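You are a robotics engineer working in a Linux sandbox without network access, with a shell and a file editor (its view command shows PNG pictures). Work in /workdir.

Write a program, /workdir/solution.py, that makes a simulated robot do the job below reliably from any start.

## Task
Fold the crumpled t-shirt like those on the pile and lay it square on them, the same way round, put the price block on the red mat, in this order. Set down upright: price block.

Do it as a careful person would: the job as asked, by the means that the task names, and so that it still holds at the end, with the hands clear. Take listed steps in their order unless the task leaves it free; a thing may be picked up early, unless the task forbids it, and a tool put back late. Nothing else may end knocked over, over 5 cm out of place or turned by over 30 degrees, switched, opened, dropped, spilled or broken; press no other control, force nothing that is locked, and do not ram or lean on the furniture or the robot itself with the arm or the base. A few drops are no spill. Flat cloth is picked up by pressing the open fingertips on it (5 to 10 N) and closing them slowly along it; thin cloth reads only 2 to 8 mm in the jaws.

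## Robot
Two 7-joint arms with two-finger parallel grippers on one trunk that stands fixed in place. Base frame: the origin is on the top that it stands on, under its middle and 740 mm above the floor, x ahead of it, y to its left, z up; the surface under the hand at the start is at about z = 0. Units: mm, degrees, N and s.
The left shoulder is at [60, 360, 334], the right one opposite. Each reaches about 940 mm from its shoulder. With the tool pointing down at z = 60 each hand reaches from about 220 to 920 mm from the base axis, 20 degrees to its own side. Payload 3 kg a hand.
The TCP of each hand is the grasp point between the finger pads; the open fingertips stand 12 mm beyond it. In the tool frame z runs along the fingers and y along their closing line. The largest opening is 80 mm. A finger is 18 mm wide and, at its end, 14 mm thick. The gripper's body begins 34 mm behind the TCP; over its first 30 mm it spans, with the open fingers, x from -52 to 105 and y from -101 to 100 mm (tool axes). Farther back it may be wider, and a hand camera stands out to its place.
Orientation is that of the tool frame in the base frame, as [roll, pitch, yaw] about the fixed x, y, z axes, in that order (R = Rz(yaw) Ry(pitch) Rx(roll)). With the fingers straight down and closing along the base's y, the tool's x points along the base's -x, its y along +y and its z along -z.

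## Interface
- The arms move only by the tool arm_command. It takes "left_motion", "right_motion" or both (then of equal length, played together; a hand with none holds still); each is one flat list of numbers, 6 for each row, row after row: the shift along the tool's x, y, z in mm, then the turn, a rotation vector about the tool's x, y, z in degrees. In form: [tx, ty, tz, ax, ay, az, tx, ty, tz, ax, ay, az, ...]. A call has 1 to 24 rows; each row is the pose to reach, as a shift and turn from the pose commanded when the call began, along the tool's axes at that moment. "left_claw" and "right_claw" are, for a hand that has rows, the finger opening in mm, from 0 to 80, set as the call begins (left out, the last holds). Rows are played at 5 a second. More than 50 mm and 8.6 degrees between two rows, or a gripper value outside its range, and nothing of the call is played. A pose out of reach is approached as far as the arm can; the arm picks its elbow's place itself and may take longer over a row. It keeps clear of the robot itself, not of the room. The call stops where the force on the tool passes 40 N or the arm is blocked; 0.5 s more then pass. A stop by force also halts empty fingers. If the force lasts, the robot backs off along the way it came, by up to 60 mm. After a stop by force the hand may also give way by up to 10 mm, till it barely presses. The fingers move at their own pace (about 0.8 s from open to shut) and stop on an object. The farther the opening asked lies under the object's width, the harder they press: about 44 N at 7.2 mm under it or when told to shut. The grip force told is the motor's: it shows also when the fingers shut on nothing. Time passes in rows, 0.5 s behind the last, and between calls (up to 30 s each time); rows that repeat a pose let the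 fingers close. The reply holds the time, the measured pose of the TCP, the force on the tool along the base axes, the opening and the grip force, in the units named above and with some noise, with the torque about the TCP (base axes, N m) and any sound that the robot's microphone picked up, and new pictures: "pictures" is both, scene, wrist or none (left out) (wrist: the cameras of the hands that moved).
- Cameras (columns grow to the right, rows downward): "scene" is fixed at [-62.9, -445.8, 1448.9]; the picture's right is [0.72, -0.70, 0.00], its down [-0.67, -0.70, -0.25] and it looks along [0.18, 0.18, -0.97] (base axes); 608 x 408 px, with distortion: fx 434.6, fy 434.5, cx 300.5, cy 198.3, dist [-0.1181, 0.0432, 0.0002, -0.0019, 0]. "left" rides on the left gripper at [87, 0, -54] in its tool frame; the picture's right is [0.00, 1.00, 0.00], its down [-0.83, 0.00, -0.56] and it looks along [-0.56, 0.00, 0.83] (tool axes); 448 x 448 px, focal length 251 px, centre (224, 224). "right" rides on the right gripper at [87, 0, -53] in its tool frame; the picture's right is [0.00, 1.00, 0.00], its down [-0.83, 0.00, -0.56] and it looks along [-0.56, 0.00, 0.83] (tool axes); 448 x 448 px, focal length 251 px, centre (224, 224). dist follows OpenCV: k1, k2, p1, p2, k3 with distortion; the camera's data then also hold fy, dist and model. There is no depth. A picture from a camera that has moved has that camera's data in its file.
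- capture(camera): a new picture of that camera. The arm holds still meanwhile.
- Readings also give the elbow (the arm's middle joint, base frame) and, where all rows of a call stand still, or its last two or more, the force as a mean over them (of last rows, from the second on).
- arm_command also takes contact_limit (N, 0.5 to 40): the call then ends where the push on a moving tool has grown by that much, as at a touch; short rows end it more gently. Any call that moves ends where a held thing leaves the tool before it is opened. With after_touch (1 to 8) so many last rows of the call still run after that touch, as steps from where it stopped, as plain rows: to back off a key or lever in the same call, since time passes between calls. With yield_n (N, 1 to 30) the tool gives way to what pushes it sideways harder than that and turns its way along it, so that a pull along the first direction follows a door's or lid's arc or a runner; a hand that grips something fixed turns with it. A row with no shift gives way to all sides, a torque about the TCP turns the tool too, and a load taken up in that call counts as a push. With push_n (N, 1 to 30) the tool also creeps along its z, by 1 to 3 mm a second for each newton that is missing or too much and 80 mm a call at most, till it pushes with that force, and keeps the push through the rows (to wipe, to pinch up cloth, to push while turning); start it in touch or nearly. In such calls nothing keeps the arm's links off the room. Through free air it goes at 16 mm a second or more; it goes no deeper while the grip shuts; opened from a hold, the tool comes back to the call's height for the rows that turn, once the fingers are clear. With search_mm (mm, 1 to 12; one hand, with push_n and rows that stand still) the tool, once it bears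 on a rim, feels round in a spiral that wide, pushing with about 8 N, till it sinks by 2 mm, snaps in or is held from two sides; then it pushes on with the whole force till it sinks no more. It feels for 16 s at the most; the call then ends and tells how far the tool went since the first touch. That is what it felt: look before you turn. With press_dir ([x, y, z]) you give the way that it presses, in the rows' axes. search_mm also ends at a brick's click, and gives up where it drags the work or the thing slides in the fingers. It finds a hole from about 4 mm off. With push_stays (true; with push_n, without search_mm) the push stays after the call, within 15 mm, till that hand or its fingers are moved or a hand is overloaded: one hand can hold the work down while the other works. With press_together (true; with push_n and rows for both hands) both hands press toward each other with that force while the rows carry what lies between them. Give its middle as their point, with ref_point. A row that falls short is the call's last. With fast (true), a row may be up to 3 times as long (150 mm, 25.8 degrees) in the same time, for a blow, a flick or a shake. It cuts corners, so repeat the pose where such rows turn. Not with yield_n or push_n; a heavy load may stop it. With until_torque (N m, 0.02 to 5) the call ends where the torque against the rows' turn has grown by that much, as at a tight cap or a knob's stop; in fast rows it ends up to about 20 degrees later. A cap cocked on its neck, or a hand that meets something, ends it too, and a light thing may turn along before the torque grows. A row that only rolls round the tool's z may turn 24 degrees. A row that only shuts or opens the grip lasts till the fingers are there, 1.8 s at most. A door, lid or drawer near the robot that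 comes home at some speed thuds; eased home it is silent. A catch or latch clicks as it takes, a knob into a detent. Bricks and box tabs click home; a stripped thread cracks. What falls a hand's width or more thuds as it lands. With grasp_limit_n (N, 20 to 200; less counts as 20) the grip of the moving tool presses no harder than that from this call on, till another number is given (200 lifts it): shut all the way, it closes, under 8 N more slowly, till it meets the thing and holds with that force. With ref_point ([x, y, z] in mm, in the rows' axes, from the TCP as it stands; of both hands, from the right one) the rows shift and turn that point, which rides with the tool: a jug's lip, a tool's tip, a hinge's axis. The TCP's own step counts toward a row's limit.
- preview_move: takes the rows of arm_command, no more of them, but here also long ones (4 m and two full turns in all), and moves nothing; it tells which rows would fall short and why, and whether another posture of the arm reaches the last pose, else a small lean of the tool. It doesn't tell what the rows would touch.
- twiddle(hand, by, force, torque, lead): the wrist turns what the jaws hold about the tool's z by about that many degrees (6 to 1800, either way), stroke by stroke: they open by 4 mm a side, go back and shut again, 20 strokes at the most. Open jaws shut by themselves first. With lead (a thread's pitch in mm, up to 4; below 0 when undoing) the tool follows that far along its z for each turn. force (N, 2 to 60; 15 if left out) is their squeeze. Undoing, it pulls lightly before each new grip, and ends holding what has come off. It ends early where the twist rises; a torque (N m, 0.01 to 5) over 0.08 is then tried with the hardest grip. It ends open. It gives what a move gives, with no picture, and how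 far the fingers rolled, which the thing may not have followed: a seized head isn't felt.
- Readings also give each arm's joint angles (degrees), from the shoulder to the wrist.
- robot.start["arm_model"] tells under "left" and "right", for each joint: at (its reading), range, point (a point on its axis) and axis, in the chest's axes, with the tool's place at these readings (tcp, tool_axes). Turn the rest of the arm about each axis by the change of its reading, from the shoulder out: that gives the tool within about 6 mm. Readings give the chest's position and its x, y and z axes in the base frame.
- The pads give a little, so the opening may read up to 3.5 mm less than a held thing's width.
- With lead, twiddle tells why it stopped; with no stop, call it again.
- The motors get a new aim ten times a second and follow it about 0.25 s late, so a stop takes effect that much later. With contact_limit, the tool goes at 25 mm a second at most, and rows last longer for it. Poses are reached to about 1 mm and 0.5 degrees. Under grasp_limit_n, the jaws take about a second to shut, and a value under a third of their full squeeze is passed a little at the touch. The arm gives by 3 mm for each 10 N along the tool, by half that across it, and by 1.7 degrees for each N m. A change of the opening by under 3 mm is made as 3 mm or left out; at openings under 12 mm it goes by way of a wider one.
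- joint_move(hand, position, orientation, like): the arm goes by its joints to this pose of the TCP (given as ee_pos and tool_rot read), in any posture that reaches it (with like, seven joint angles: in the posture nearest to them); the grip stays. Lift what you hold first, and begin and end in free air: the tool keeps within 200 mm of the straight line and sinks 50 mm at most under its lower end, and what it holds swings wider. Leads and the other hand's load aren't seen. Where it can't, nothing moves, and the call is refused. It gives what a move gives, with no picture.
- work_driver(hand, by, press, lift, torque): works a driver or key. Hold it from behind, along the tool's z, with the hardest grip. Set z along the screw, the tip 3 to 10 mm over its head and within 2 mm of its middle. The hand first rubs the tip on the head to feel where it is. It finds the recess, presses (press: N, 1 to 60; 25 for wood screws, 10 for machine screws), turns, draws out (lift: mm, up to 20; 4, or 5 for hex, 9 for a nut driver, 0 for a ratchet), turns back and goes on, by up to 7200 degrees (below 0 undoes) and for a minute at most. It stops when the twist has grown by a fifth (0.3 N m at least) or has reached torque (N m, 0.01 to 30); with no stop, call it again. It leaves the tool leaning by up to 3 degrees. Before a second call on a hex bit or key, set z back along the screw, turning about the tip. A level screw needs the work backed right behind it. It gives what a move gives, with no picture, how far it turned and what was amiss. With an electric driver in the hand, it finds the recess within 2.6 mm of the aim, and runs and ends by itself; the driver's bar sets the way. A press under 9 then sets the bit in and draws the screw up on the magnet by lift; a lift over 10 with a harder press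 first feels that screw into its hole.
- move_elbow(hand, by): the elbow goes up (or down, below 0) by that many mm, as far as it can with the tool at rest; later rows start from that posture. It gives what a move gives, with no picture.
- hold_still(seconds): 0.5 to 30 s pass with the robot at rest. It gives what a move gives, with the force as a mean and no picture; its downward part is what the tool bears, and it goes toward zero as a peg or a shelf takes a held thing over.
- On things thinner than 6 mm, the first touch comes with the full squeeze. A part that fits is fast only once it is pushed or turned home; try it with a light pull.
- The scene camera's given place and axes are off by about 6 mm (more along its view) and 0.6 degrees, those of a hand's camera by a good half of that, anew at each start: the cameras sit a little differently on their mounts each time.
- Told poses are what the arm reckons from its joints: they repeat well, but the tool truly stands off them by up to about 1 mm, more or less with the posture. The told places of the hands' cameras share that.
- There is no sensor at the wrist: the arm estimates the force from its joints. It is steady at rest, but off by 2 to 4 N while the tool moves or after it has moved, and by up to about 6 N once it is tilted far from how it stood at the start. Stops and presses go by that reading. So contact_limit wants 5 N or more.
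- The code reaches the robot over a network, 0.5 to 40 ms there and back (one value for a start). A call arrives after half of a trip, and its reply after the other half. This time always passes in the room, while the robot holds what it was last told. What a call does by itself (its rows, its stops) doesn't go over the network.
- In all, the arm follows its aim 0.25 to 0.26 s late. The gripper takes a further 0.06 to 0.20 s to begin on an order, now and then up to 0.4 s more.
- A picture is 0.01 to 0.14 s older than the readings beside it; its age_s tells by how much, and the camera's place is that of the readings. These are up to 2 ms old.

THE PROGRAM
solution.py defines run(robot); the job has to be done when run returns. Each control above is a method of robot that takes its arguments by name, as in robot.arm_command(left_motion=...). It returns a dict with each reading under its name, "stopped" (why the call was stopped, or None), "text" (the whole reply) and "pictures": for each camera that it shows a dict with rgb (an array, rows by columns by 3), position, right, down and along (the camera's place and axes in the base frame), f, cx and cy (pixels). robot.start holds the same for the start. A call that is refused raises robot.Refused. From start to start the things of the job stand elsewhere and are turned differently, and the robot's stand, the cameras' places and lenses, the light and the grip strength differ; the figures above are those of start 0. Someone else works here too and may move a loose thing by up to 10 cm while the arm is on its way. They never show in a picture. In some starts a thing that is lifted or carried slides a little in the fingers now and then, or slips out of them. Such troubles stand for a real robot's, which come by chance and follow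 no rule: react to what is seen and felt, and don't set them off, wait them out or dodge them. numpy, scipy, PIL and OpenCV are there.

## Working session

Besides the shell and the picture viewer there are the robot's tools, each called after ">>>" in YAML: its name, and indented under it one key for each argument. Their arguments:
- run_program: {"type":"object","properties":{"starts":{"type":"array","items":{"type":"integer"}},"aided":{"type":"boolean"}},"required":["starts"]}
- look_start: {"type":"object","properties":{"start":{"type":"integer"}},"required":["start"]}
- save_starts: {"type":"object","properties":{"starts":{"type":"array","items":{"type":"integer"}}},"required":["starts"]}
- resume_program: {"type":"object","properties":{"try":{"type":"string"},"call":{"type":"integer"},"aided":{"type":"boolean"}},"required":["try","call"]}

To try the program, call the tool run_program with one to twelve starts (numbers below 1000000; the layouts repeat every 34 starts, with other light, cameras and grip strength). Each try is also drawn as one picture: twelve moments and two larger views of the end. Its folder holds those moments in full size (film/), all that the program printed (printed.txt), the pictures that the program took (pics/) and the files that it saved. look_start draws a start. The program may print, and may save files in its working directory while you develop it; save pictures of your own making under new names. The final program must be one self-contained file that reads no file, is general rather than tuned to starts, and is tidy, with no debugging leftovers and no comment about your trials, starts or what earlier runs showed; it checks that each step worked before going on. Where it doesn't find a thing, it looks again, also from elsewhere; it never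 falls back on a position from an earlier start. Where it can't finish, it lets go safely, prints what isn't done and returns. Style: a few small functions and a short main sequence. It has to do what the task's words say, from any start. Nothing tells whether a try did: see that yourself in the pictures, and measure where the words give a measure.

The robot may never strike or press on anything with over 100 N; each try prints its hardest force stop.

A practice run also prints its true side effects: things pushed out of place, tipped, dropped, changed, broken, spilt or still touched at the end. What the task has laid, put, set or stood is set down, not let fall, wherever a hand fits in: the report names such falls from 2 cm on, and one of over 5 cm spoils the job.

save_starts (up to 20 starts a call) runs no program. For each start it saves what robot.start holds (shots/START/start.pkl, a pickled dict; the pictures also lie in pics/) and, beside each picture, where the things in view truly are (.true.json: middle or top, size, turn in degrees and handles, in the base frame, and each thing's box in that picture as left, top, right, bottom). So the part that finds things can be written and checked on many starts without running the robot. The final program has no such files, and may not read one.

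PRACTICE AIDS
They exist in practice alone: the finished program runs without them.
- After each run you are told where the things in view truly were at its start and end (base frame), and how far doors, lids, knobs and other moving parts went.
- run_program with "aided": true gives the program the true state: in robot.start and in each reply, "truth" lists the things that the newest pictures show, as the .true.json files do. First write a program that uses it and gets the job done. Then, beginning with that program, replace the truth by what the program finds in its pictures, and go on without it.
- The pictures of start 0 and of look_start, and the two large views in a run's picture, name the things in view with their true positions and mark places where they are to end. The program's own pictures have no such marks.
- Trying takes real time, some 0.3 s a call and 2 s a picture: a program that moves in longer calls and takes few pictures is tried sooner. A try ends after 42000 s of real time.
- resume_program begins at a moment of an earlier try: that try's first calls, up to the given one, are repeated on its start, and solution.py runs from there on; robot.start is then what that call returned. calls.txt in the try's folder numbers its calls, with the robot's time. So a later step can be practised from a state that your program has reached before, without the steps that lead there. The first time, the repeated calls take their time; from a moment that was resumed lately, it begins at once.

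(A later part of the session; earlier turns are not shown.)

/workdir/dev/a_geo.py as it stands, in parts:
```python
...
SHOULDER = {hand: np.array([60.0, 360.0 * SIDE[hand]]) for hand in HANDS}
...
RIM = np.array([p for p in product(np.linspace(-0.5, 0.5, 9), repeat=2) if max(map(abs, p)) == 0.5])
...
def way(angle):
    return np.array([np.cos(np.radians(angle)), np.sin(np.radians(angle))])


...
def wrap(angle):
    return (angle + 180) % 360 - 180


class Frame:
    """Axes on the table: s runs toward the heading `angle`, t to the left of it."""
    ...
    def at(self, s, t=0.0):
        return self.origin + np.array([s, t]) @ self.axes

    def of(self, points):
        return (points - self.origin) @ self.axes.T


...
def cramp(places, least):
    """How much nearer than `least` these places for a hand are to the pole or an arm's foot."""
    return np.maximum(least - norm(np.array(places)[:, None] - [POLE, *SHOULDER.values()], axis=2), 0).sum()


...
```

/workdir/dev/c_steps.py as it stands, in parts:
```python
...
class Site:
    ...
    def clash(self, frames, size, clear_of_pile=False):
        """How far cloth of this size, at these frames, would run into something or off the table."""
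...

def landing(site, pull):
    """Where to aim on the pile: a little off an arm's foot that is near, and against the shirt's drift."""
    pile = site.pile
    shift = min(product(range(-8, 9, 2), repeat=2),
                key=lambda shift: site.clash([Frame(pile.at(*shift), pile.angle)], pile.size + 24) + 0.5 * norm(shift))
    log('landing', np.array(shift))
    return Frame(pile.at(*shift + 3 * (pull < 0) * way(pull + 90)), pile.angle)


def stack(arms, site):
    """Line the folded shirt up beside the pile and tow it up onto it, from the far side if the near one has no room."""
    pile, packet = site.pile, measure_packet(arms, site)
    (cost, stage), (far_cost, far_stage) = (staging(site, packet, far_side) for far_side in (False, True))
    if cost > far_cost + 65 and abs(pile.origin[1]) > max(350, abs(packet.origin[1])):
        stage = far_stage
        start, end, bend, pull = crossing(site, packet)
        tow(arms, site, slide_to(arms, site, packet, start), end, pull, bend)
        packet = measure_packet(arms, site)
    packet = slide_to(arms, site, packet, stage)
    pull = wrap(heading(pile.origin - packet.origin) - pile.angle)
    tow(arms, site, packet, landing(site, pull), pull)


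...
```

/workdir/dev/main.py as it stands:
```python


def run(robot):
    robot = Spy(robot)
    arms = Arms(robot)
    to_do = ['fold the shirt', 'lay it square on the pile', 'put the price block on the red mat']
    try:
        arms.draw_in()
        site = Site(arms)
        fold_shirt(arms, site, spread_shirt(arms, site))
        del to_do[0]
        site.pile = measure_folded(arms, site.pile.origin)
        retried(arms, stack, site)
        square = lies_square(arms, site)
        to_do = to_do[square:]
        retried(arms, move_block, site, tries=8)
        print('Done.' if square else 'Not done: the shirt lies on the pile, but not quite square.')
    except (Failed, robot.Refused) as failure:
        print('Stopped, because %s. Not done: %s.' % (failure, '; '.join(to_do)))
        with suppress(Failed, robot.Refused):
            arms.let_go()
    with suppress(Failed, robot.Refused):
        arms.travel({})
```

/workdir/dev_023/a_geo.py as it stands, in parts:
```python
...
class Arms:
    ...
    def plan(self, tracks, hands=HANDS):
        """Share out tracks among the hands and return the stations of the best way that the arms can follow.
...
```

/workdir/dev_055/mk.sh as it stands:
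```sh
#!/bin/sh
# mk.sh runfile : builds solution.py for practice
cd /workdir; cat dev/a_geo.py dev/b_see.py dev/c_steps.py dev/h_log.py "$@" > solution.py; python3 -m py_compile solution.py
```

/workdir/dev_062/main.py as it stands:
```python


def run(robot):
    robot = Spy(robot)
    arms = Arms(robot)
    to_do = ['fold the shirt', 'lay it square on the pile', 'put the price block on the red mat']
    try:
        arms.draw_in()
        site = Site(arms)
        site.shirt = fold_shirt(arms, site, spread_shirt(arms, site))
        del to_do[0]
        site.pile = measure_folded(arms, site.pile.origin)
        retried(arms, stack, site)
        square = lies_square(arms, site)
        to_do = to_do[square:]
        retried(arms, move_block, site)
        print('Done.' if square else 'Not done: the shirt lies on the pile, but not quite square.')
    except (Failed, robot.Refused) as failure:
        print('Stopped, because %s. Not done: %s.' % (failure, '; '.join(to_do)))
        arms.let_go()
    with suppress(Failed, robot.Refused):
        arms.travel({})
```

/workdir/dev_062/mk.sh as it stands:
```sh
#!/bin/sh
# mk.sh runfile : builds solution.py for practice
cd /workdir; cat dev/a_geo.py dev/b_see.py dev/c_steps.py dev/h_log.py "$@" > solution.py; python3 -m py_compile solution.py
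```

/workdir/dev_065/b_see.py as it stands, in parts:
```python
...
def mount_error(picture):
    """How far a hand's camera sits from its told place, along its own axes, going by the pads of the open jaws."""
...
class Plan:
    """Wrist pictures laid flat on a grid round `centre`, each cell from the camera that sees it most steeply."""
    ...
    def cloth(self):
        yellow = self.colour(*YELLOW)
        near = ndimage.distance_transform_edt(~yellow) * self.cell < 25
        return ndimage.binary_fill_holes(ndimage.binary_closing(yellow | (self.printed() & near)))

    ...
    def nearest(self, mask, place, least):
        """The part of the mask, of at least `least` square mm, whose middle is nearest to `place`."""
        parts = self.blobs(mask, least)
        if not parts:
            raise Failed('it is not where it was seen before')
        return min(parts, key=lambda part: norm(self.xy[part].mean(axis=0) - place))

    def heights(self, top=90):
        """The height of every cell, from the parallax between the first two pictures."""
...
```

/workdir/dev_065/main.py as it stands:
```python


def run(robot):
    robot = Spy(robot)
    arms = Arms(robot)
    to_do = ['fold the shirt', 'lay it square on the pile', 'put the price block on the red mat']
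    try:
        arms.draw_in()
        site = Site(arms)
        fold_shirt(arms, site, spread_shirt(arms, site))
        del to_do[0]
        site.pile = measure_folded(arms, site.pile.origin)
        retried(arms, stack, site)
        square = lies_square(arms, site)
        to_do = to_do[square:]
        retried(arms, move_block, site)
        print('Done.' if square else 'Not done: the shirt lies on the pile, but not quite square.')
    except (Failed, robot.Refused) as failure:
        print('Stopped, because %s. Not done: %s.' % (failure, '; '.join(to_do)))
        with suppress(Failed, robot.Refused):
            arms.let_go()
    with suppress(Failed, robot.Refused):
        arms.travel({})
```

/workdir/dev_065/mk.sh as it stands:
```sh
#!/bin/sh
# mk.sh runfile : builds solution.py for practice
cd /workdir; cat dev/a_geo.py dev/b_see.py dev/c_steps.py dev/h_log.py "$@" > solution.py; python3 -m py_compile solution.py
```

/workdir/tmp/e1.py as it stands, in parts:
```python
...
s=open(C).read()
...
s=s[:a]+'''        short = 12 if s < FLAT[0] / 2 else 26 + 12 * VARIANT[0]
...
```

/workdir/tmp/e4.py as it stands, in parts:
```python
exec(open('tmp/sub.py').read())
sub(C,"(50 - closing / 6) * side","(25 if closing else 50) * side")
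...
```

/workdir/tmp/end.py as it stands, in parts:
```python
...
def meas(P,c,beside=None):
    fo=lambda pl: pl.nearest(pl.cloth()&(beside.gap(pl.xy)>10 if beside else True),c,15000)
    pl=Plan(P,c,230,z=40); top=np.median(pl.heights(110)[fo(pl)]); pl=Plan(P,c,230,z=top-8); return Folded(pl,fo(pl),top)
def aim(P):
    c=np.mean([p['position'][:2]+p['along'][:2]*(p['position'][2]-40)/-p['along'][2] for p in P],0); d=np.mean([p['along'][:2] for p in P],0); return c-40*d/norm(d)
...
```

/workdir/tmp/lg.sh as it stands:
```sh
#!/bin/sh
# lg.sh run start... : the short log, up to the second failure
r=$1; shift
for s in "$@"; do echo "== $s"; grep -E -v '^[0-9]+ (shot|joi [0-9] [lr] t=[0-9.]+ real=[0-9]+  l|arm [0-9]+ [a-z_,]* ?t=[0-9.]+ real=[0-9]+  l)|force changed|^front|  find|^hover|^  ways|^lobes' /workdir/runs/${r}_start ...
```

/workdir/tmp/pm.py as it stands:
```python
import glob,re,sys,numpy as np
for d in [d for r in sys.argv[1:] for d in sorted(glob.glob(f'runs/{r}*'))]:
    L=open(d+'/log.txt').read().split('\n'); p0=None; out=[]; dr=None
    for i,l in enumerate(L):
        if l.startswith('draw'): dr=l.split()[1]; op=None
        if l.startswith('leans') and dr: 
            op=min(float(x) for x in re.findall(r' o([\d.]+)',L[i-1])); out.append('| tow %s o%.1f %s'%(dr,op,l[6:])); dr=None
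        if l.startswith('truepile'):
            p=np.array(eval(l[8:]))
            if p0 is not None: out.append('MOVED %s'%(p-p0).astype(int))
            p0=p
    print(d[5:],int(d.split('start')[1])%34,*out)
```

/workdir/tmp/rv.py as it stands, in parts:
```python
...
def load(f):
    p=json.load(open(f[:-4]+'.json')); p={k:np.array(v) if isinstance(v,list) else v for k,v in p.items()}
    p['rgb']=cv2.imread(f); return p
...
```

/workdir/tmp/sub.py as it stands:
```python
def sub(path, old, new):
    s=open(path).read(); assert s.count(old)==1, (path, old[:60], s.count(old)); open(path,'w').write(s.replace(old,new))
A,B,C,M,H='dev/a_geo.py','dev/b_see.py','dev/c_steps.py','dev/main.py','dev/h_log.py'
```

View /workdir/tmp/v.jpg

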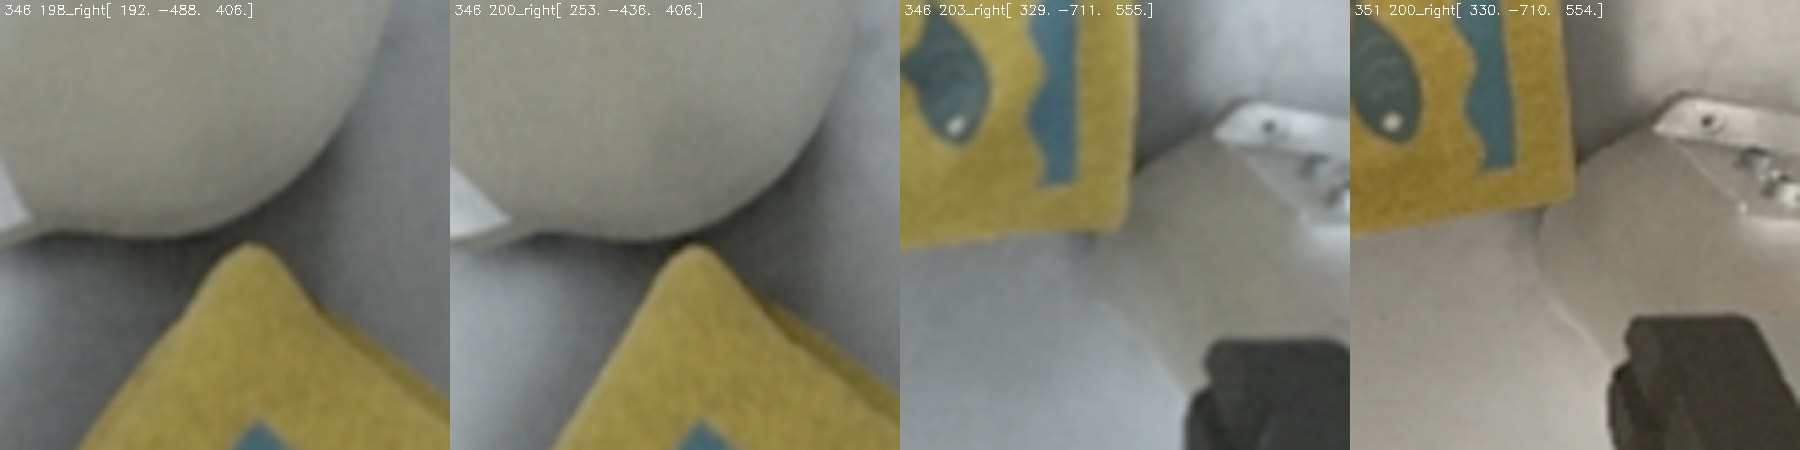

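```bash
cd /workdir; cat > tmp/z2.py <<'E'
exec(open('tmp/end.py').read().split("ims=[]")[0])
for d in [d for r in sys.argv[1:] for d in sorted(glob.glob(f'runs/{r}'))]:
    n=int(d.split('start')[1])
    if n%34 not in (2,6,11,24,20,33,0,1): continue
    fs=sorted(f for f in glob.glob(d+'/pics/*.png') if '/000_' not in f); Z=[json.load(open(f[:-4]+'.json'))['position'][2] for f in fs]
    pairs=[i for i in range(len(fs)-1) if fs[i][-9:]==fs[i+1][-9:] and 385<Z[i]<425 and 385<Z[i+1]<425]
    if not pairs: continue
    P=[load(f) for f in fs[pairs[-1]:pairs[-1]+2]]; h='left' if 'left' in fs[pairs[-1]] else 'right'; mo=mount_error(load(d+'/pics/000_%s.png'%h))
    for p in P: p['position']=p['position']+mo@np.array([p['right'],p['down'],p['along']])
    try: w=meas(P,aim(P))
    except Exception: continue
    if w.top<50: continue
    out=[]
    for p in P:
        pl=Plan([p],w.origin,200,cell=1,z=54); xy=pl.xy[pl.nearest(pl.cloth(),w.origin,15000)]; foot=SHOULDER[h]; q=xy[norm(xy-foot,axis=1).argmin()]-foot; out.append((round(norm(q)),q.round().tolist()))
    print(d[5:],n%34,out)
E
python3 tmp/z2.py '070*' '066*' '06[0-4]*' '05[3-9]*' | sort -k2,2n -s; grep -il "touched" runs/*/*.txt | head
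```

```text
070_start340 0 [(139, [127.0, -55.0]), (138, [127.0, -54.0])]
053_start136 0 [(125, [108.0, -63.0]), (125, [107.0, -65.0])]
070_start341 1 [(147, [88.0, -118.0]), (148, [91.0, -116.0])]
063_start205 1 [(146, [93.0, -113.0]), (148, [93.0, -115.0])]
054_start137 1 [(147, [91.0, -116.0]), (147, [92.0, -115.0])]
070_start342 2 [(110, [28.0, 106.0]), (109, [28.0, 105.0])]
066_start274 2 [(106, [30.0, 102.0]), (106, [32.0, 101.0])]
062_start172 2 [(115, [35.0, 110.0]), (116, [34.0, 111.0])]
063_start206 2 [(83, [8.0, 82.0]), (82, [3.0, 82.0])]
064_start240 2 [(98, [-26.0, 95.0]), (100, [-24.0, 97.0])]
054_start138 2 [(105, [0.0, 105.0]), (105, [-13.0, 105.0])]
070_start346 6 [(90, [76.0, -49.0]), (90, [76.0, -48.0])]
053_start142 6 [(96, [82.0, -51.0]), (97, [83.0, -50.0])]
070_start351 11 [(96, [73.0, -63.0]), (96, [73.0, -63.0])]
053_start147 11 [(96, [62.0, -74.0]), (97, [67.0, -71.0])]
055_start181 11 [(107, [92.0, -55.0]), (107, [89.0, -59.0])]
066_start296 24 [(100, [10.0, 100.0]), (101, [-1.0, 101.0])]
062_start194 24 [(102, [5.0, 102.0]), (103, [0.0, 103.0])]
055_start160 24 [(103, [16.0, 102.0]), (104, [12.0, 104.0])]
066_start305 33 [(118, [95.0, 71.0]), (120, [96.0, 72.0])]
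062_start203 33 [(119, [90.0, 78.0]), (119, [83.0, 85.0])]
063_start237 33 [(121, [90.0, 81.0]), (121, [92.0, 79.0])]
064_start271 33 [(112, [70.0, 88.0]), (112, [73.0, 86.0])]
053_start135 33 [(120, [86.0, 84.0]), (118, [83.0, 84.0])]
```

```bash
cd /workdir; python3 - <<'E'
exec(open('tmp/sub.py').read())
sub(C,'''def landing(site, pull):
    """Where to aim on the pile: a little off an arm's foot that is near, and against the shirt's drift."""
    pile = site.pile
    shift = min(product(range(-8, 9, 2), repeat=2),
                key=lambda shift: site.clash([Frame(pile.at(*shift), pile.angle)], pile.size + 24) + 0.5 * norm(shift))
''','''def landing(pile, packet, pull):
    """Where to aim on the pile: a little off an arm's foot that is near, and against the shirt's drift."""
    shift = min(product(range(-12, 13, 2), repeat=2),
                key=lambda shift: cramp(pile.at(*shift) + RIM * packet.size @ pile.axes, 106) + 0.5 * norm(shift))
''')
sub(C,"landing(site, pull), pull)","landing(pile, packet, pull), pull)")
E
ls -d runs/*_start{20,54,88,122,156,190,224,258}; N=3 W=200 sh tmp/lg.sh 063 224
```

```text
runs/028_start20
runs/053_start122
runs/054_start156
runs/063_start224
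== 224
trueblock (273.0, 655.0, -105.0)
truepile (43.0, 563.0, 172.0)
folded [ 44. 558.] 172.1 226x185 top 33
site 369.0 [119. 104.] [58. 0.] 0.0 [[270.0, 656.0]] 
cuffs [14. -3.] [-9. -4.]
hem 324 0.97
flat [64. 4.] 0.5 326 0.987 334.0
 grip 42 -139 -86 42
 grip 272 -172 -86 48
leans 
67 arm 12 t=124.6 STOP row 12 (left hand): the arm was blocked (arm near the robot's body); t l(106 -44 38) F-1 o2.7 j22,36,156,14 r(335 -36 47) F0 o2.7 j21,22,141,9
FAILED fold_side an arm did not get there: stopped in row 12 (left hand): the arm was blocked (arm near the robot's body); the commanded pose is now the measured one
aside [ 65. -116.] 0.5 [130. 270.]
 grip 42 110 42 56
 grip 266 122 42 42
leans 
aside [ -41. -166.] 0.0 [125. 265.]
106 preview left row 4, 5 (row 4: meets the robot's body; short by 17.0 mm and 2.0 degrees; 
110 preview right row 4, 5 (row 4: meets the robot's body; short by 41.0 mm and 1.0 degrees; no clear posture reaches the last pose from here; it does with the tool turned by [
114 preview left row 4, 5 (row 4: meets the robot's body; short by 19.0 mm and 2.0 degrees; 
118 preview right row 4, 5 (row 4: meets the robot's body; short by 24.0 mm and 2.0 degrees; no clear posture reaches the last pose from here; it does with the tool turned by [
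120 preview right row 4, 5 (row 4: meets the robot's body; short by 24.0 mm and 1.0 degrees; no clear posture reaches the last pose from here; it does with the tool turned by [
124 preview left row 4, 5 (row 4: meets the robot's body; short by 16.0 mm and 1.0 degrees; ls: cannot access 'runs/*_start54': No such file or directory
ls: cannot access 'runs/*_start88': No such file or directory
ls: cannot access 'runs/*_start190': No such file or directory
ls: cannot access 'runs/*_start258': No such file or directory
```

View /workdir/runs/063_start224/film.png

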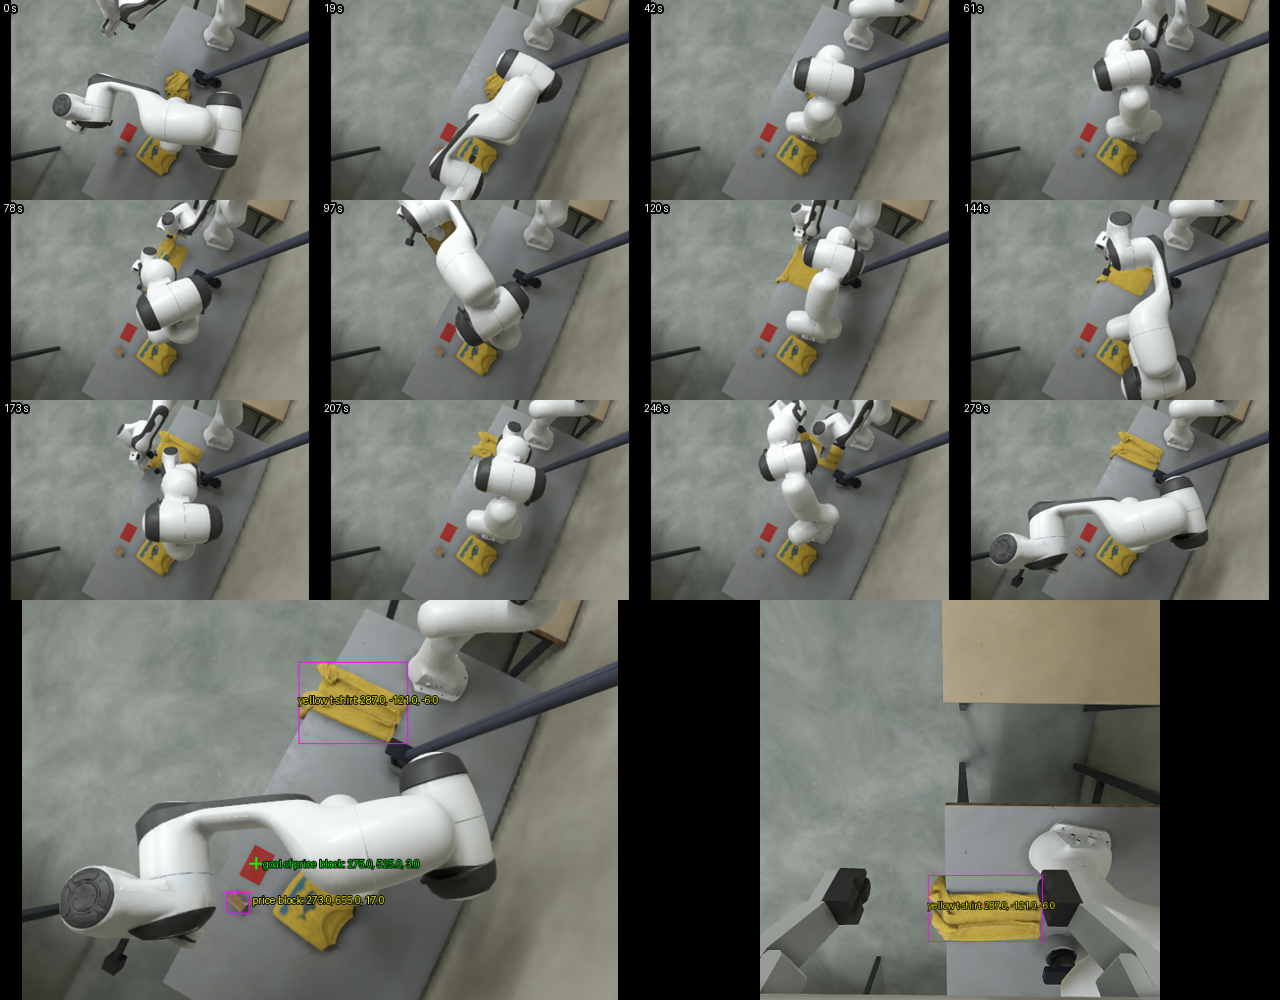

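```bash
cd /workdir; sh dev/mk.sh dev/main.py; python3 -c "print([306+l for l in (6,11,24,14,15,16,18,23,25,28,31,33)])"
```

```text
[312, 317, 330, 320, 321, 322, 324, 329, 331, 334, 337, 339]
```

>>> run_program:
  starts: [312,317,330,320,321,322,324,329,331,334,337,339]
  aided: true

```text
start 312: the program ran to its end; ended at 330 s after 187 calls; force stops 0; side effects: shop shirt is still touched; picture: runs/071_start312/film.png
truly, at the start (base frame, mm): yellow t-shirt middle [210.0, -62.0, 28.0], its own corners (two of the hem, then the upper outer ends) [[150.0, -35.0, 2.0], [165.0, -126.0, 2.0], [191.0, -157.0, 1.0], [179.0, 26.0, 1.0]], the middle of its top edge [305.0, -98.0, 2.0], 21% lying open; price block middle [93.0, -698.0, 17.0], turned -29.0 degrees; red mat top [25.0, -575.0, 3.0], turned -90.0 degrees; folded yellow t-shirt middle [248.0, -493.0, 31.0], turned -85.0 degrees; folded yellow t-shirt middle [253.0, -481.0, 10.0], turned -88.0 degrees
truly, at the end (base frame, mm): yellow t-shirt middle [241.0, -487.0, 53.0], its own corners (two of the hem, then the upper outer ends) [[313.0, -429.0, 50.0], [327.0, -500.0, 50.0], [230.0, -484.0, 55.0], [259.0, -404.0, 50.0]], the middle of its top edge [354.0, -472.0, 45.0], 29% lying open; price block middle [24.0, -588.0, 20.0], turned -90.0 degrees; red mat top [25.0, -575.0, 3.0], turned -90.0 degrees
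Done.

start 317: the program ran to its end; ended at 319 s after 186 calls; force stops 0; side effects: none; picture: runs/071_start317/film.png
truly, at the start (base frame, mm): yellow t-shirt middle [213.0, -135.0, 28.0], its own corners (two of the hem, then the upper outer ends) [[155.0, -106.0, 2.0], [166.0, -197.0, 2.0], [191.0, -229.0, 1.0], [185.0, -46.0, 1.0]], the middle of its top edge [307.0, -174.0, 2.0], 21% lying open; price block middle [44.0, -687.0, 17.0], turned 74.0 degrees; red mat top [25.0, -575.0, 3.0], turned -90.0 degrees
truly, at the end (base frame, mm): yellow t-shirt middle [243.0, -499.0, 54.0], its own corners (two of the hem, then the upper outer ends) [[330.0, -432.0, 50.0], [339.0, -496.0, 55.0], [235.0, -514.0, 46.0], [248.0, -500.0, 62.0]], the middle of its top edge [352.0, -489.0, 56.0], 28% lying open; price block middle [24.0, -575.0, 20.0], turned 90.0 degrees; red mat top [25.0, -575.0, 3.0], turned -90.0 degrees
Done.

start 330: the program ran to its end; ended at 425 s after 234 calls; force stops 0; side effects: none; picture: runs/071_start330/film.png
truly, at the start (base frame, mm): yellow t-shirt middle [170.0, 127.0, 28.0], its own corners (two of the hem, then the upper outer ends) [[235.0, 119.0, 2.0], [195.0, 201.0, 2.0], [160.0, 223.0, 1.0], [226.0, 52.0, 1.0]], the middle of its top edge [69.0, 133.0, 2.0], 21% lying open; price block middle [386.0, 724.0, 17.0], turned 60.0 degrees; red mat top [375.0, 575.0, 3.0], turned 90.0 degrees; folded yellow t-shirt middle [148.0, 555.0, 31.0], turned 88.0 degrees
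truly, at the end (base frame, mm): yellow t-shirt middle [151.0, 561.0, 54.0], its own corners (two of the hem, then the upper outer ends) [[62.0, 520.0, 51.0], [57.0, 598.0, 51.0], [161.0, 545.0, 54.0], [151.0, 523.0, 50.0]], the middle of its top edge [40.0, 570.0, 43.0], 28% lying open; price block middle [375.0, 574.0, 20.0], turned 90.0 degrees; red mat top [375.0, 575.0, 3.0], turned 90.0 degrees
Done.

start 320: the program ran to its end; ended at 336 s after 186 calls; force stops 0; side effects: none; picture: runs/071_start320/film.png
truly, at the start (base frame, mm): yellow t-shirt middle [204.0, -81.0, 28.0], its own corners (two of the hem, then the upper outer ends) [[138.0, -74.0, 2.0], [182.0, -155.0, 2.0], [217.0, -176.0, 1.0], [146.0, -7.0, 1.0]], the middle of its top edge [305.0, -83.0, 2.0], 20% lying open; price block middle [116.0, -693.0, 17.0], turned 145.0 degrees; red mat top [25.0, -575.0, 3.0], turned -90.0 degrees
truly, at the end (base frame, mm): yellow t-shirt middle [346.0, -547.0, 55.0], its own corners (two of the hem, then the upper outer ends) [[439.0, -550.0, 56.0], [412.0, -609.0, 51.0], [323.0, -536.0, 49.0], [395.0, -489.0, 50.0]], the middle of its top edge [440.0, -605.0, 48.0], 26% lying open; price block middle [24.0, -575.0, 20.0], turned 90.0 degrees; red mat top [25.0, -575.0, 3.0], turned -90.0 degrees
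Done.

start 321: the program ran to its end; ended at 366 s after 212 calls; force stops 0; side effects: none; picture: runs/071_start321/film.png
truly, at the start (base frame, mm): yellow t-shirt middle [206.0, -46.0, 28.0], its own corners (two of the hem, then the upper outer ends) [[142.0, -32.0, 2.0], [177.0, -117.0, 2.0], [209.0, -142.0, 1.0], [156.0, 33.0, 1.0]], the middle of its top edge [307.0, -58.0, 2.0], 20% lying open; price block middle [-17.0, -713.0, 17.0], turned -150.0 degrees; red mat top [25.0, -575.0, 3.0], turned -90.0 degrees; folded yellow t-shirt middle [274.0, -512.0, 31.0], turned -77.0 degrees; folded yellow t-shirt middle [284.0, -500.0, 10.0], turned -79.0 degrees
truly, at the end (base frame, mm): yellow t-shirt middle [253.0, -502.0, 54.0], its own corners (two of the hem, then the upper outer ends) [[336.0, -455.0, 52.0], [342.0, -521.0, 51.0], [248.0, -551.0, 53.0], [221.0, -413.0, 43.0]], the middle of its top edge [359.0, -473.0, 43.0], 28% lying open; price block middle [24.0, -573.0, 20.0], turned -90.0 degrees; red mat top [25.0, -575.0, 3.0], turned -90.0 degrees
Done.

start 322: the program ran to its end; ended at 332 s after 188 calls; force stops 0; side effects: none; picture: runs/071_start322/film.png
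truly, at the start (base frame, mm): yellow t-shirt middle [181.0, -131.0, 28.0], its own corners (two of the hem, then the upper outer ends) [[116.0, -124.0, 2.0], [158.0, -205.0, 2.0], [192.0, -227.0, 1.0], [124.0, -57.0, 1.0]], the middle of its top edge [282.0, -136.0, 2.0], 20% lying open; price block middle [74.0, -712.0, 17.0], turned -175.0 degrees; red mat top [25.0, -575.0, 3.0], turned -90.0 degrees; folded yellow t-shirt middle [235.0, -560.0, 31.0], turned -92.0 degrees; folded yellow t-shirt middle [245.0, -560.0, 10.0], turned -95.0 degrees
truly, at the end (base frame, mm): yellow t-shirt middle [227.0, -558.0, 54.0], its own corners (two of the hem, then the upper outer ends) [[321.0, -535.0, 51.0], [310.0, -589.0, 51.0], [228.0, -600.0, 50.0], [234.0, -495.0, 63.0]], the middle of its top edge [335.0, -559.0, 44.0], 28% lying open; price block middle [23.0, -574.0, 20.0], turned -135.0 degrees; red mat top [25.0, -575.0, 3.0], turned -90.0 degrees
Done.

start 324: the program ran to its end; ended at 343 s after 189 calls; force stops 0; side effects: none; picture: runs/071_start324/film.png
truly, at the start (base frame, mm): yellow t-shirt middle [228.0, -106.0, 28.0], its own corners (two of the hem, then the upper outer ends) [[177.0, -65.0, 2.0], [169.0, -156.0, 2.0], [185.0, -193.0, 1.0], [220.0, -13.0, 1.0]], the middle of its top edge [311.0, -165.0, 2.0], 21% lying open; price block middle [-10.0, -831.0, 17.0], turned -147.0 degrees; red mat top [25.0, -575.0, 3.0], turned -90.0 degrees; folded yellow t-shirt middle [199.0, -587.0, 31.0], turned -122.0 degrees; folded yellow t-shirt middle [207.0, -584.0, 10.0], turned -124.0 degrees
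truly, at the end (base frame, mm): yellow t-shirt middle [202.0, -589.0, 54.0], its own corners (two of the hem, then the upper outer ends) [[299.0, -618.0, 51.0], [252.0, -657.0, 50.0], [203.0, -613.0, 55.0], [241.0, -520.0, 52.0]], the middle of its top edge [296.0, -654.0, 43.0], 27% lying open; price block middle [25.0, -588.0, 20.0], turned -120.0 degrees; red mat top [25.0, -575.0, 3.0], turned -90.0 degrees
Done.

start 329: the program ran to its end; ended at 347 s after 189 calls; force stops 0; side effects: none; picture: runs/071_start329/film.png
truly, at the start (base frame, mm): yellow t-shirt middle [302.0, -274.0, 28.0], its own corners (two of the hem, then the upper outer ends) [[367.0, -275.0, 2.0], [317.0, -199.0, 2.0], [280.0, -180.0, 1.0], [366.0, -342.0, 1.0]], the middle of its top edge [200.0, -281.0, 2.0], 21% lying open; price block middle [456.0, 343.0, 17.0], turned 89.0 degrees; red mat top [425.0, 225.0, 3.0], turned 90.0 degrees; folded yellow t-shirt middle [219.0, 135.0, 31.0], turned 70.0 degrees; folded yellow t-shirt middle [209.0, 132.0, 10.0], turned 67.0 degrees
truly, at the end (base frame, mm): yellow t-shirt middle [226.0, 131.0, 54.0], its own corners (two of the hem, then the upper outer ends) [[134.0, 113.0, 51.0], [163.0, 174.0, 50.0], [194.0, 129.0, 47.0], [208.0, 83.0, 56.0]], the middle of its top edge [119.0, 165.0, 43.0], 29% lying open; price block middle [424.0, 240.0, 20.0], turned 90.0 degrees; red mat top [425.0, 225.0, 3.0], turned 90.0 degrees
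Done.

start 331: the program ran to its end; ended at 368 s after 193 calls; force stops 0; side effects: none; picture: runs/071_start331/film.png
truly, at the start (base frame, mm): yellow t-shirt middle [299.0, -268.0, 28.0], its own corners (two of the hem, then the upper outer ends) [[362.0, -285.0, 2.0], [333.0, -198.0, 2.0], [302.0, -171.0, 1.0], [344.0, -350.0, 1.0]], the middle of its top edge [199.0, -248.0, 2.0], 20% lying open; price block middle [368.0, 365.0, 17.0], turned -135.0 degrees; red mat top [425.0, 225.0, 3.0], turned 90.0 degrees
truly, at the end (base frame, mm): yellow t-shirt middle [214.0, 145.0, 55.0], its own corners (two of the hem, then the upper outer ends) [[135.0, 102.0, 53.0], [143.0, 155.0, 52.0], [201.0, 141.0, 47.0], [223.0, 87.0, 59.0]], the middle of its top edge [104.0, 143.0, 43.0], 28% lying open; price block middle [425.0, 241.0, 20.0], turned -105.0 degrees; red mat top [425.0, 225.0, 3.0], turned 90.0 degrees
Done.

start 334: the program ran to its end; ended at 402 s after 223 calls; force stops 0; side effects: none; picture: runs/071_start334/film.png
truly, at the start (base frame, mm): yellow t-shirt middle [185.0, 102.0, 28.0], its own corners (two of the hem, then the upper outer ends) [[250.0, 96.0, 2.0], [205.0, 176.0, 2.0], [171.0, 197.0, 1.0], [243.0, 29.0, 1.0]], the middle of its top edge [83.0, 104.0, 2.0], 20% lying open; price block middle [408.0, 815.0, 17.0], turned 102.0 degrees; red mat top [375.0, 575.0, 3.0], turned 90.0 degrees; folded yellow t-shirt middle [171.0, 565.0, 31.0], turned 66.0 degrees; folded yellow t-shirt middle [161.0, 560.0, 10.0], turned 64.0 degrees
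truly, at the end (base frame, mm): yellow t-shirt middle [176.0, 566.0, 53.0], its own corners (two of the hem, then the upper outer ends) [[72.0, 579.0, 51.0], [105.0, 653.0, 51.0], [179.0, 570.0, 52.0], [161.0, 567.0, 50.0]], the middle of its top edge [87.0, 608.0, 48.0], 29% lying open; price block middle [374.0, 575.0, 20.0], turned 91.0 degrees; red mat top [375.0, 575.0, 3.0], turned 90.0 degrees
Done.

start 337: the program ran to its end; ended at 408 s after 221 calls; force stops 0; side effects: none; picture: runs/071_start337/film.png
truly, at the start (base frame, mm): yellow t-shirt middle [182.0, 112.0, 28.0], its own corners (two of the hem, then the upper outer ends) [[242.0, 85.0, 2.0], [226.0, 176.0, 2.0], [199.0, 207.0, 1.0], [215.0, 24.0, 1.0]], the middle of its top edge [86.0, 145.0, 2.0], 20% lying open; price block middle [352.0, 732.0, 17.0], turned -16.0 degrees; red mat top [375.0, 575.0, 3.0], turned 90.0 degrees; folded yellow t-shirt middle [68.0, 590.0, 31.0], turned 103.0 degrees; folded yellow t-shirt middle [58.0, 578.0, 10.0], turned 100.0 degrees
truly, at the end (base frame, mm): yellow t-shirt middle [76.0, 594.0, 54.0], its own corners (two of the hem, then the upper outer ends) [[14.0, 541.0, 63.0], [-25.0, 631.0, 50.0], [54.0, 598.0, 54.0], [85.0, 574.0, 46.0]], the middle of its top edge [-13.0, 555.0, 53.0], 28% lying open; price block middle [376.0, 576.0, 20.0], turned -90.0 degrees; red mat top [375.0, 575.0, 3.0], turned 90.0 degrees
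Done.

start 339: the program ran to its end; ended at 317 s after 183 calls; force stops 0; side effects: none; picture: runs/071_start339/film.png
truly, at the start (base frame, mm): yellow t-shirt middle [303.0, 66.0, 28.0], its own corners (two of the hem, then the upper outer ends) [[358.0, 30.0, 2.0], [357.0, 122.0, 2.0], [336.0, 157.0, 1.0], [320.0, -26.0, 1.0]], the middle of its top edge [214.0, 116.0, 2.0], 20% lying open; price block middle [331.0, 747.0, 17.0], turned 29.0 degrees; red mat top [425.0, 525.0, 3.0], turned 90.0 degrees; folded yellow t-shirt middle [204.0, 548.0, 31.0], turned 111.0 degrees; folded yellow t-shirt middle [196.0, 540.0, 10.0], turned 109.0 degrees
truly, at the end (base frame, mm): yellow t-shirt middle [214.0, 561.0, 55.0], its own corners (two of the hem, then the upper outer ends) [[157.0, 511.0, 49.0], [141.0, 566.0, 50.0], [213.0, 547.0, 47.0], [206.0, 521.0, 58.0]], the middle of its top edge [105.0, 535.0, 43.0], 29% lying open; price block middle [425.0, 527.0, 20.0], turned 45.0 degrees; red mat top [425.0, 525.0, 3.0], turned 90.0 degrees
Done.
```

```bash
cd /workdir; python3 tmp/end.py 071; python3 tmp/z2.py '071*'; python3 tmp/pm.py 071; for s in 312 317 321; do grep -E '^(stage|landing|draw|truepile|square|FAILED|NOT|peep)' runs/071_start$s/log.txt | tr '\n' ';'; echo; done; grep -A12 '^landing' runs/071_start312/log.txt | cut -c1-200
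```

```text
071_start312 whole 230x198 edges [ 6 -9  3 11] Done.
071_start317 whole 229x195 edges [ -9   0 -14   9] Done.
071_start320 whole 220x189 edges [12 -5 -5 -7] Done.
071_start321 whole 226x197 edges [ -2  10 -13  17] Done.
071_start322 whole 222x199 edges [  8  -4 -11   3] Done.
071_start324 whole 220x196 edges [  6 -10  -3  -9] Done.
071_start329 whole 225x201 edges [ 6 -9 -5  1] Done.
071_start330 whole 224x200 edges [ 10 -12  -3  -5] Done.
071_start331 whole 222x200 edges [ 20 -10  -3   3] Done.
071_start334 whole 219x207 edges [ 8 -8 -9  6] Done.
071_start337 whole 219x204 edges [ 9 -7 -9  7] Done.
071_start339 whole 222x207 edges [  2 -18 -11  -4] Done.
071_start312 6 [(88, [65.0, -60.0]), (88, [64.0, -61.0])]
071_start317 11 [(97, [72.0, -66.0]), (97, [73.0, -65.0])]
071_start330 24 [(101, [9.0, 101.0]), (104, [-0.0, 104.0])]
071_start339 33 [(113, [79.0, 80.0]), (113, [80.0, 80.0])]
071_start312 6 | tow -147 o7.7 [-26]
071_start317 11 | tow -143 o7.2 [-22]
071_start320 14 | tow -107 o8.4 [-1]
071_start321 15 | tow -147 o7.3 [-19]
071_start322 16 | tow -142 o6.9 [-18]
071_start324 18 | tow -167 o6.1 [-31] MOVED [10 -1  2]
071_start329 23 | tow -83 o8.5 [5] MOVED [ 3 18  3]
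071_start330 24 | tow -152 o7.3 [24] | tow 152 o6.2 [-26]
071_start331 25 MOVED [4 7 0] MOVED [0 0 0] | tow -102 o8.6 [6]
071_start334 28 | tow -152 o6.2 [23] | tow 153 o7.4 [-28]
071_start337 31 | tow -152 o8.6 [24] | tow 116 o7.9 [-36] MOVED [ 4 -6 -1]
071_start339 33 | tow -88 o7.3 [29] MOVED [-1  2  2]
truepile (248.0, -493.0, 5.0);peep 1 -30 1;peep -1 -36 2;stage False (4, '[ 535. -266.] 4.8');stage True (4, '[ 535. -266.] 4.8');landing [ 12 -12];draw -147 [-78. -57.] 56;square [-105. -100.] [112. 101.];
truepile (266.0, -504.0, 5.0);peep 1 -48 2;peep -1 -60 3;stage False (9, '[ 545. -253.] 4.6');stage True (8, '[ 545. -253.] 4.6');landing [0 0];draw -143 [-77. -64.] 58;square [-120.  -91.] [ 95. 100.];
truepile (274.0, -512.0, 13.0);peep 1 -18 1;peep -1 18 3;stage False (4, '[ 528. -247.] 13.3');stage True (4, '[ 528. -247.] 13.3');landing [0 0];draw -147 [-80. -58.] 56;square [-114.  -82.] [ 95. 108.];FAILED move_block the block has been moved;
landing [ 12 -12]
draw -147 [-78. -57.] 56
  ways [('r', 43, 9), ('r', 45, 13), ('l', 316, 259)] 
151 joi 0 r t=271.4 real=1176  l(330 640 480) F-1 o79.9 j-37,0,134,-11 r(439 -344 122) F0 o79.7 j3,26,150,31
153 arm 11  t=274.1 real=1197  l(330 640 480) F-1 o79.9 j-37,0,134,-11 r(440 -344 20) F2 o55.7 j23,23,147,29
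154 arm 1  t=274.9 real=1208  l(330 640 480) F-1 o79.9 j-37,0,134,-11 r(440 -344 20) F2 o55.7 j23,23,147,29
155 arm 5  t=276.9 real=1245  l(330 640 480) F-1 o79.9 j-37,0,134,-11 r(463 -328 21) F6 o7.7 j24,23,144,28
leans [-26]
156 arm 18  t=281.1 real=1317  l(330 640 480) F0 o79.9 j-37,0,134,-11 r(178 -571 70) F1 o7.7 j0,-8,166,-4
157 arm 8  t=283.4 real=1354  l(330 640 480) F-1 o79.9 j-37,0,134,-11 r(173 -596 110) F-1 o33.6 j-6,-10,163,-6
158 arm 5  t=284.9 real=1374  l(330 640 480) F-1 o79.9 j-37,0,134,-11 r(172 -596 179) F0 o79.9 j-19,-6,162,-6
159 joi 0 r t=286.4 real=1393  l(330 640 480) F-1 o79.9 j-37,0,134,-11 r(235 -540 330) F0 o79.9 j-44,0,156,1
160 shot right [([[313, -428, 50], [326, -500, 50], [229, -484, 55], [259, -404, 50]], [354.0, -471.0, 45.0], 0.29, 76.0)]
```

View /workdir/tmp/v.jpg

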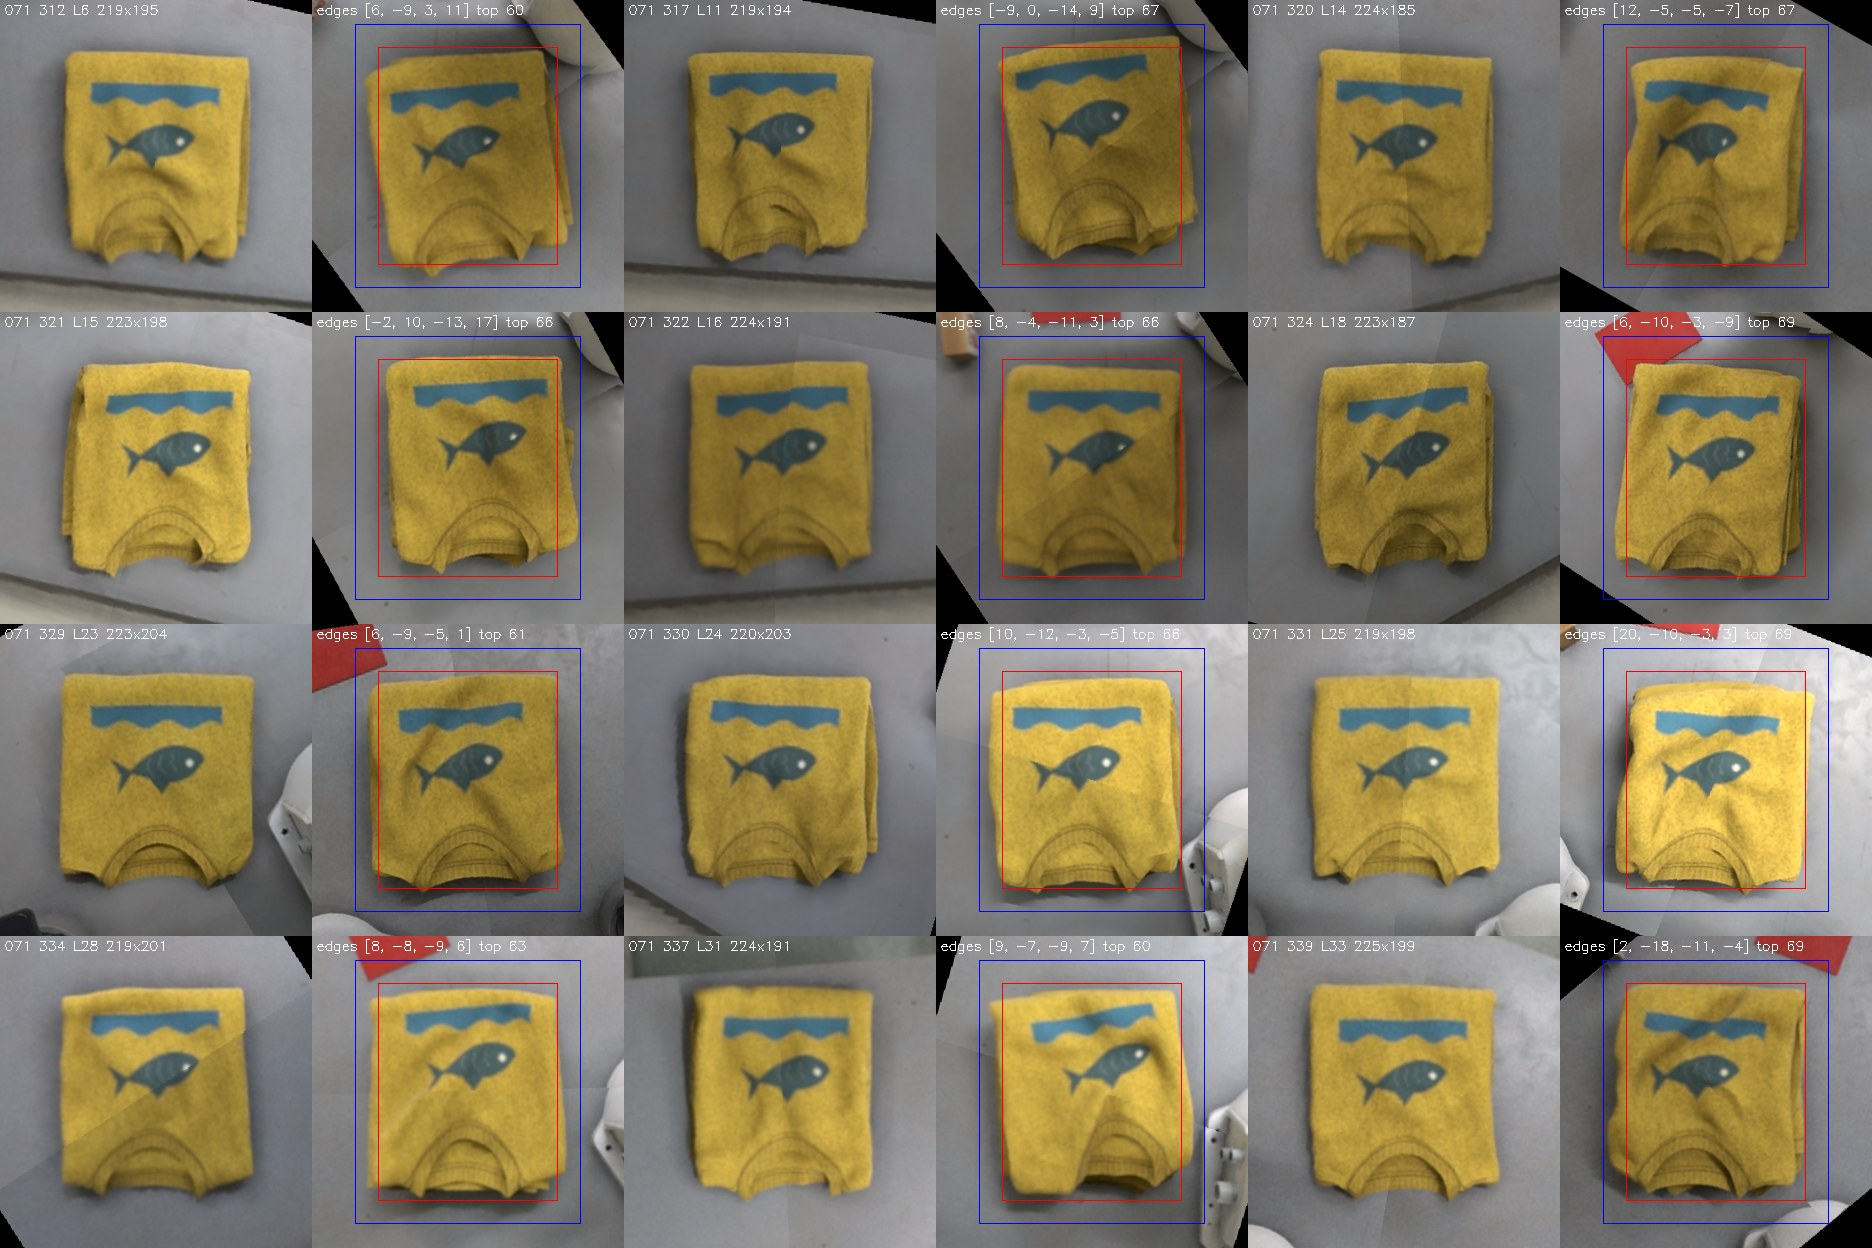

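```bash
cd /workdir; cat > tmp/land2.py <<'E'
exec(open('tmp/end.py').read().split("ims=[]")[0]); import re,pickle,os
def fit(xy,f0):
    best=None
    for a in np.arange(-16,16.1,1):
        f=Frame(f0.origin,f0.angle+a); st=f.of(xy); lo,hi=np.percentile(st,[1.5,98.5],axis=0); ar=np.prod(hi-lo)
        if best is None or ar<best[0]: best=ar,Frame(f.at(*(lo+hi)/2),f.angle),hi-lo
    return best[1:]
R=[]
for d in [d for r in sys.argv[1:] for d in sorted(glob.glob(f'runs/{r}*'))]:
    if not os.path.exists(d+'/log.txt'): continue
    L=open(d+'/log.txt').read().split('\n'); fs=sorted(f for f in glob.glob(d+'/pics/*.png') if '/000_' not in f); k=len(fs)-sum(bool(re.match(r'\d+ shot',l)) for l in L); F=[]; land=None
    for i,l in enumerate(L):
        if re.match(r'\d+ shot',l): k+=1
        m=re.match(r'folded \[ *(-?\d+)\. +(-?\d+)\.\] (-?[\d.]+) (\d+)x(\d+) top (\d+)',l)
        if m: F.append((k,np.array(list(map(float,m.groups())))))
        if l.startswith('landing'): land=np.array(re.findall(r'-?\d+',l),float); nF=len(F)
        if l.startswith('draw'): pull=float(l.split()[1])
        if l.startswith('leans ['): lean=eval(l[6:])[-1]; op=min(float(x) for x in re.findall(r' o([\d.]+)',L[i-1]))
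        if l.startswith('square'): break
    else: continue
    if land is None: continue
    pv=[v for _,v in F[:nF] if 30<v[5]<44 and norm(v[:2]-F[0][1][:2])<60][-1]; pile=Frame(pv[:2],pv[2]); k,v=F[-1]; pk=F[nF-1][1]
    h='left' if 'left' in fs[k-1] else 'right'; mo=mount_error(load(d+'/pics/000_%s.png'%h)); P=[load(f) for f in fs[k-2:k]]
    for p in P: p['position']=p['position']+mo@np.array([p['right'],p['down'],p['along']])
    try: w=meas(P,pile.origin)
    except Exception: continue
    sh=w.plan.nearest(w.plan.cloth()&(w.plan.heights(110)>w.top-17),pile.origin,15000); f,size=fit(w.plan.xy[sh],pile)
    off=pile.of(f.origin)-land; R.append((pull,lean,op,off@way(pull),off@way(pull+90),wrap(f.angle-pile.angle),wrap(pk[2]-pile.angle),*off,int(d[5:8]),int(d.split('start')[1]),int(d.split('start')[1])%34))
R=np.array(R); np.save('tmp/land2.npy',R)
print('pull lean open along across turn turn0 s t run start L')
for r in R[np.lexsort((R[:,1],(R[:,0]/12).round()))]: print(*['%5.0f'%x for x in r])
E
python3 tmp/land2.py 055 062 063 064 066 071
```

```text
Traceback (most recent call last):
  File "/workdir/tmp/land2.py", line 28, in <module>
    off=pile.of(f.origin)-land; R.append((pull,lean,op,off@way(pull),off@way(pull+90),wrap(f.angle-pile.angle),wrap(pk[2]-pile.angle),*off,int(d[5:8]),int(d.split('start')[1]),int(d.split('start')[1])%34))
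        ~~~~~~~~~~~~~~~~~^~~~~
ValueError: operands could not be broadcast together with shapes (2,) (4,) 
```

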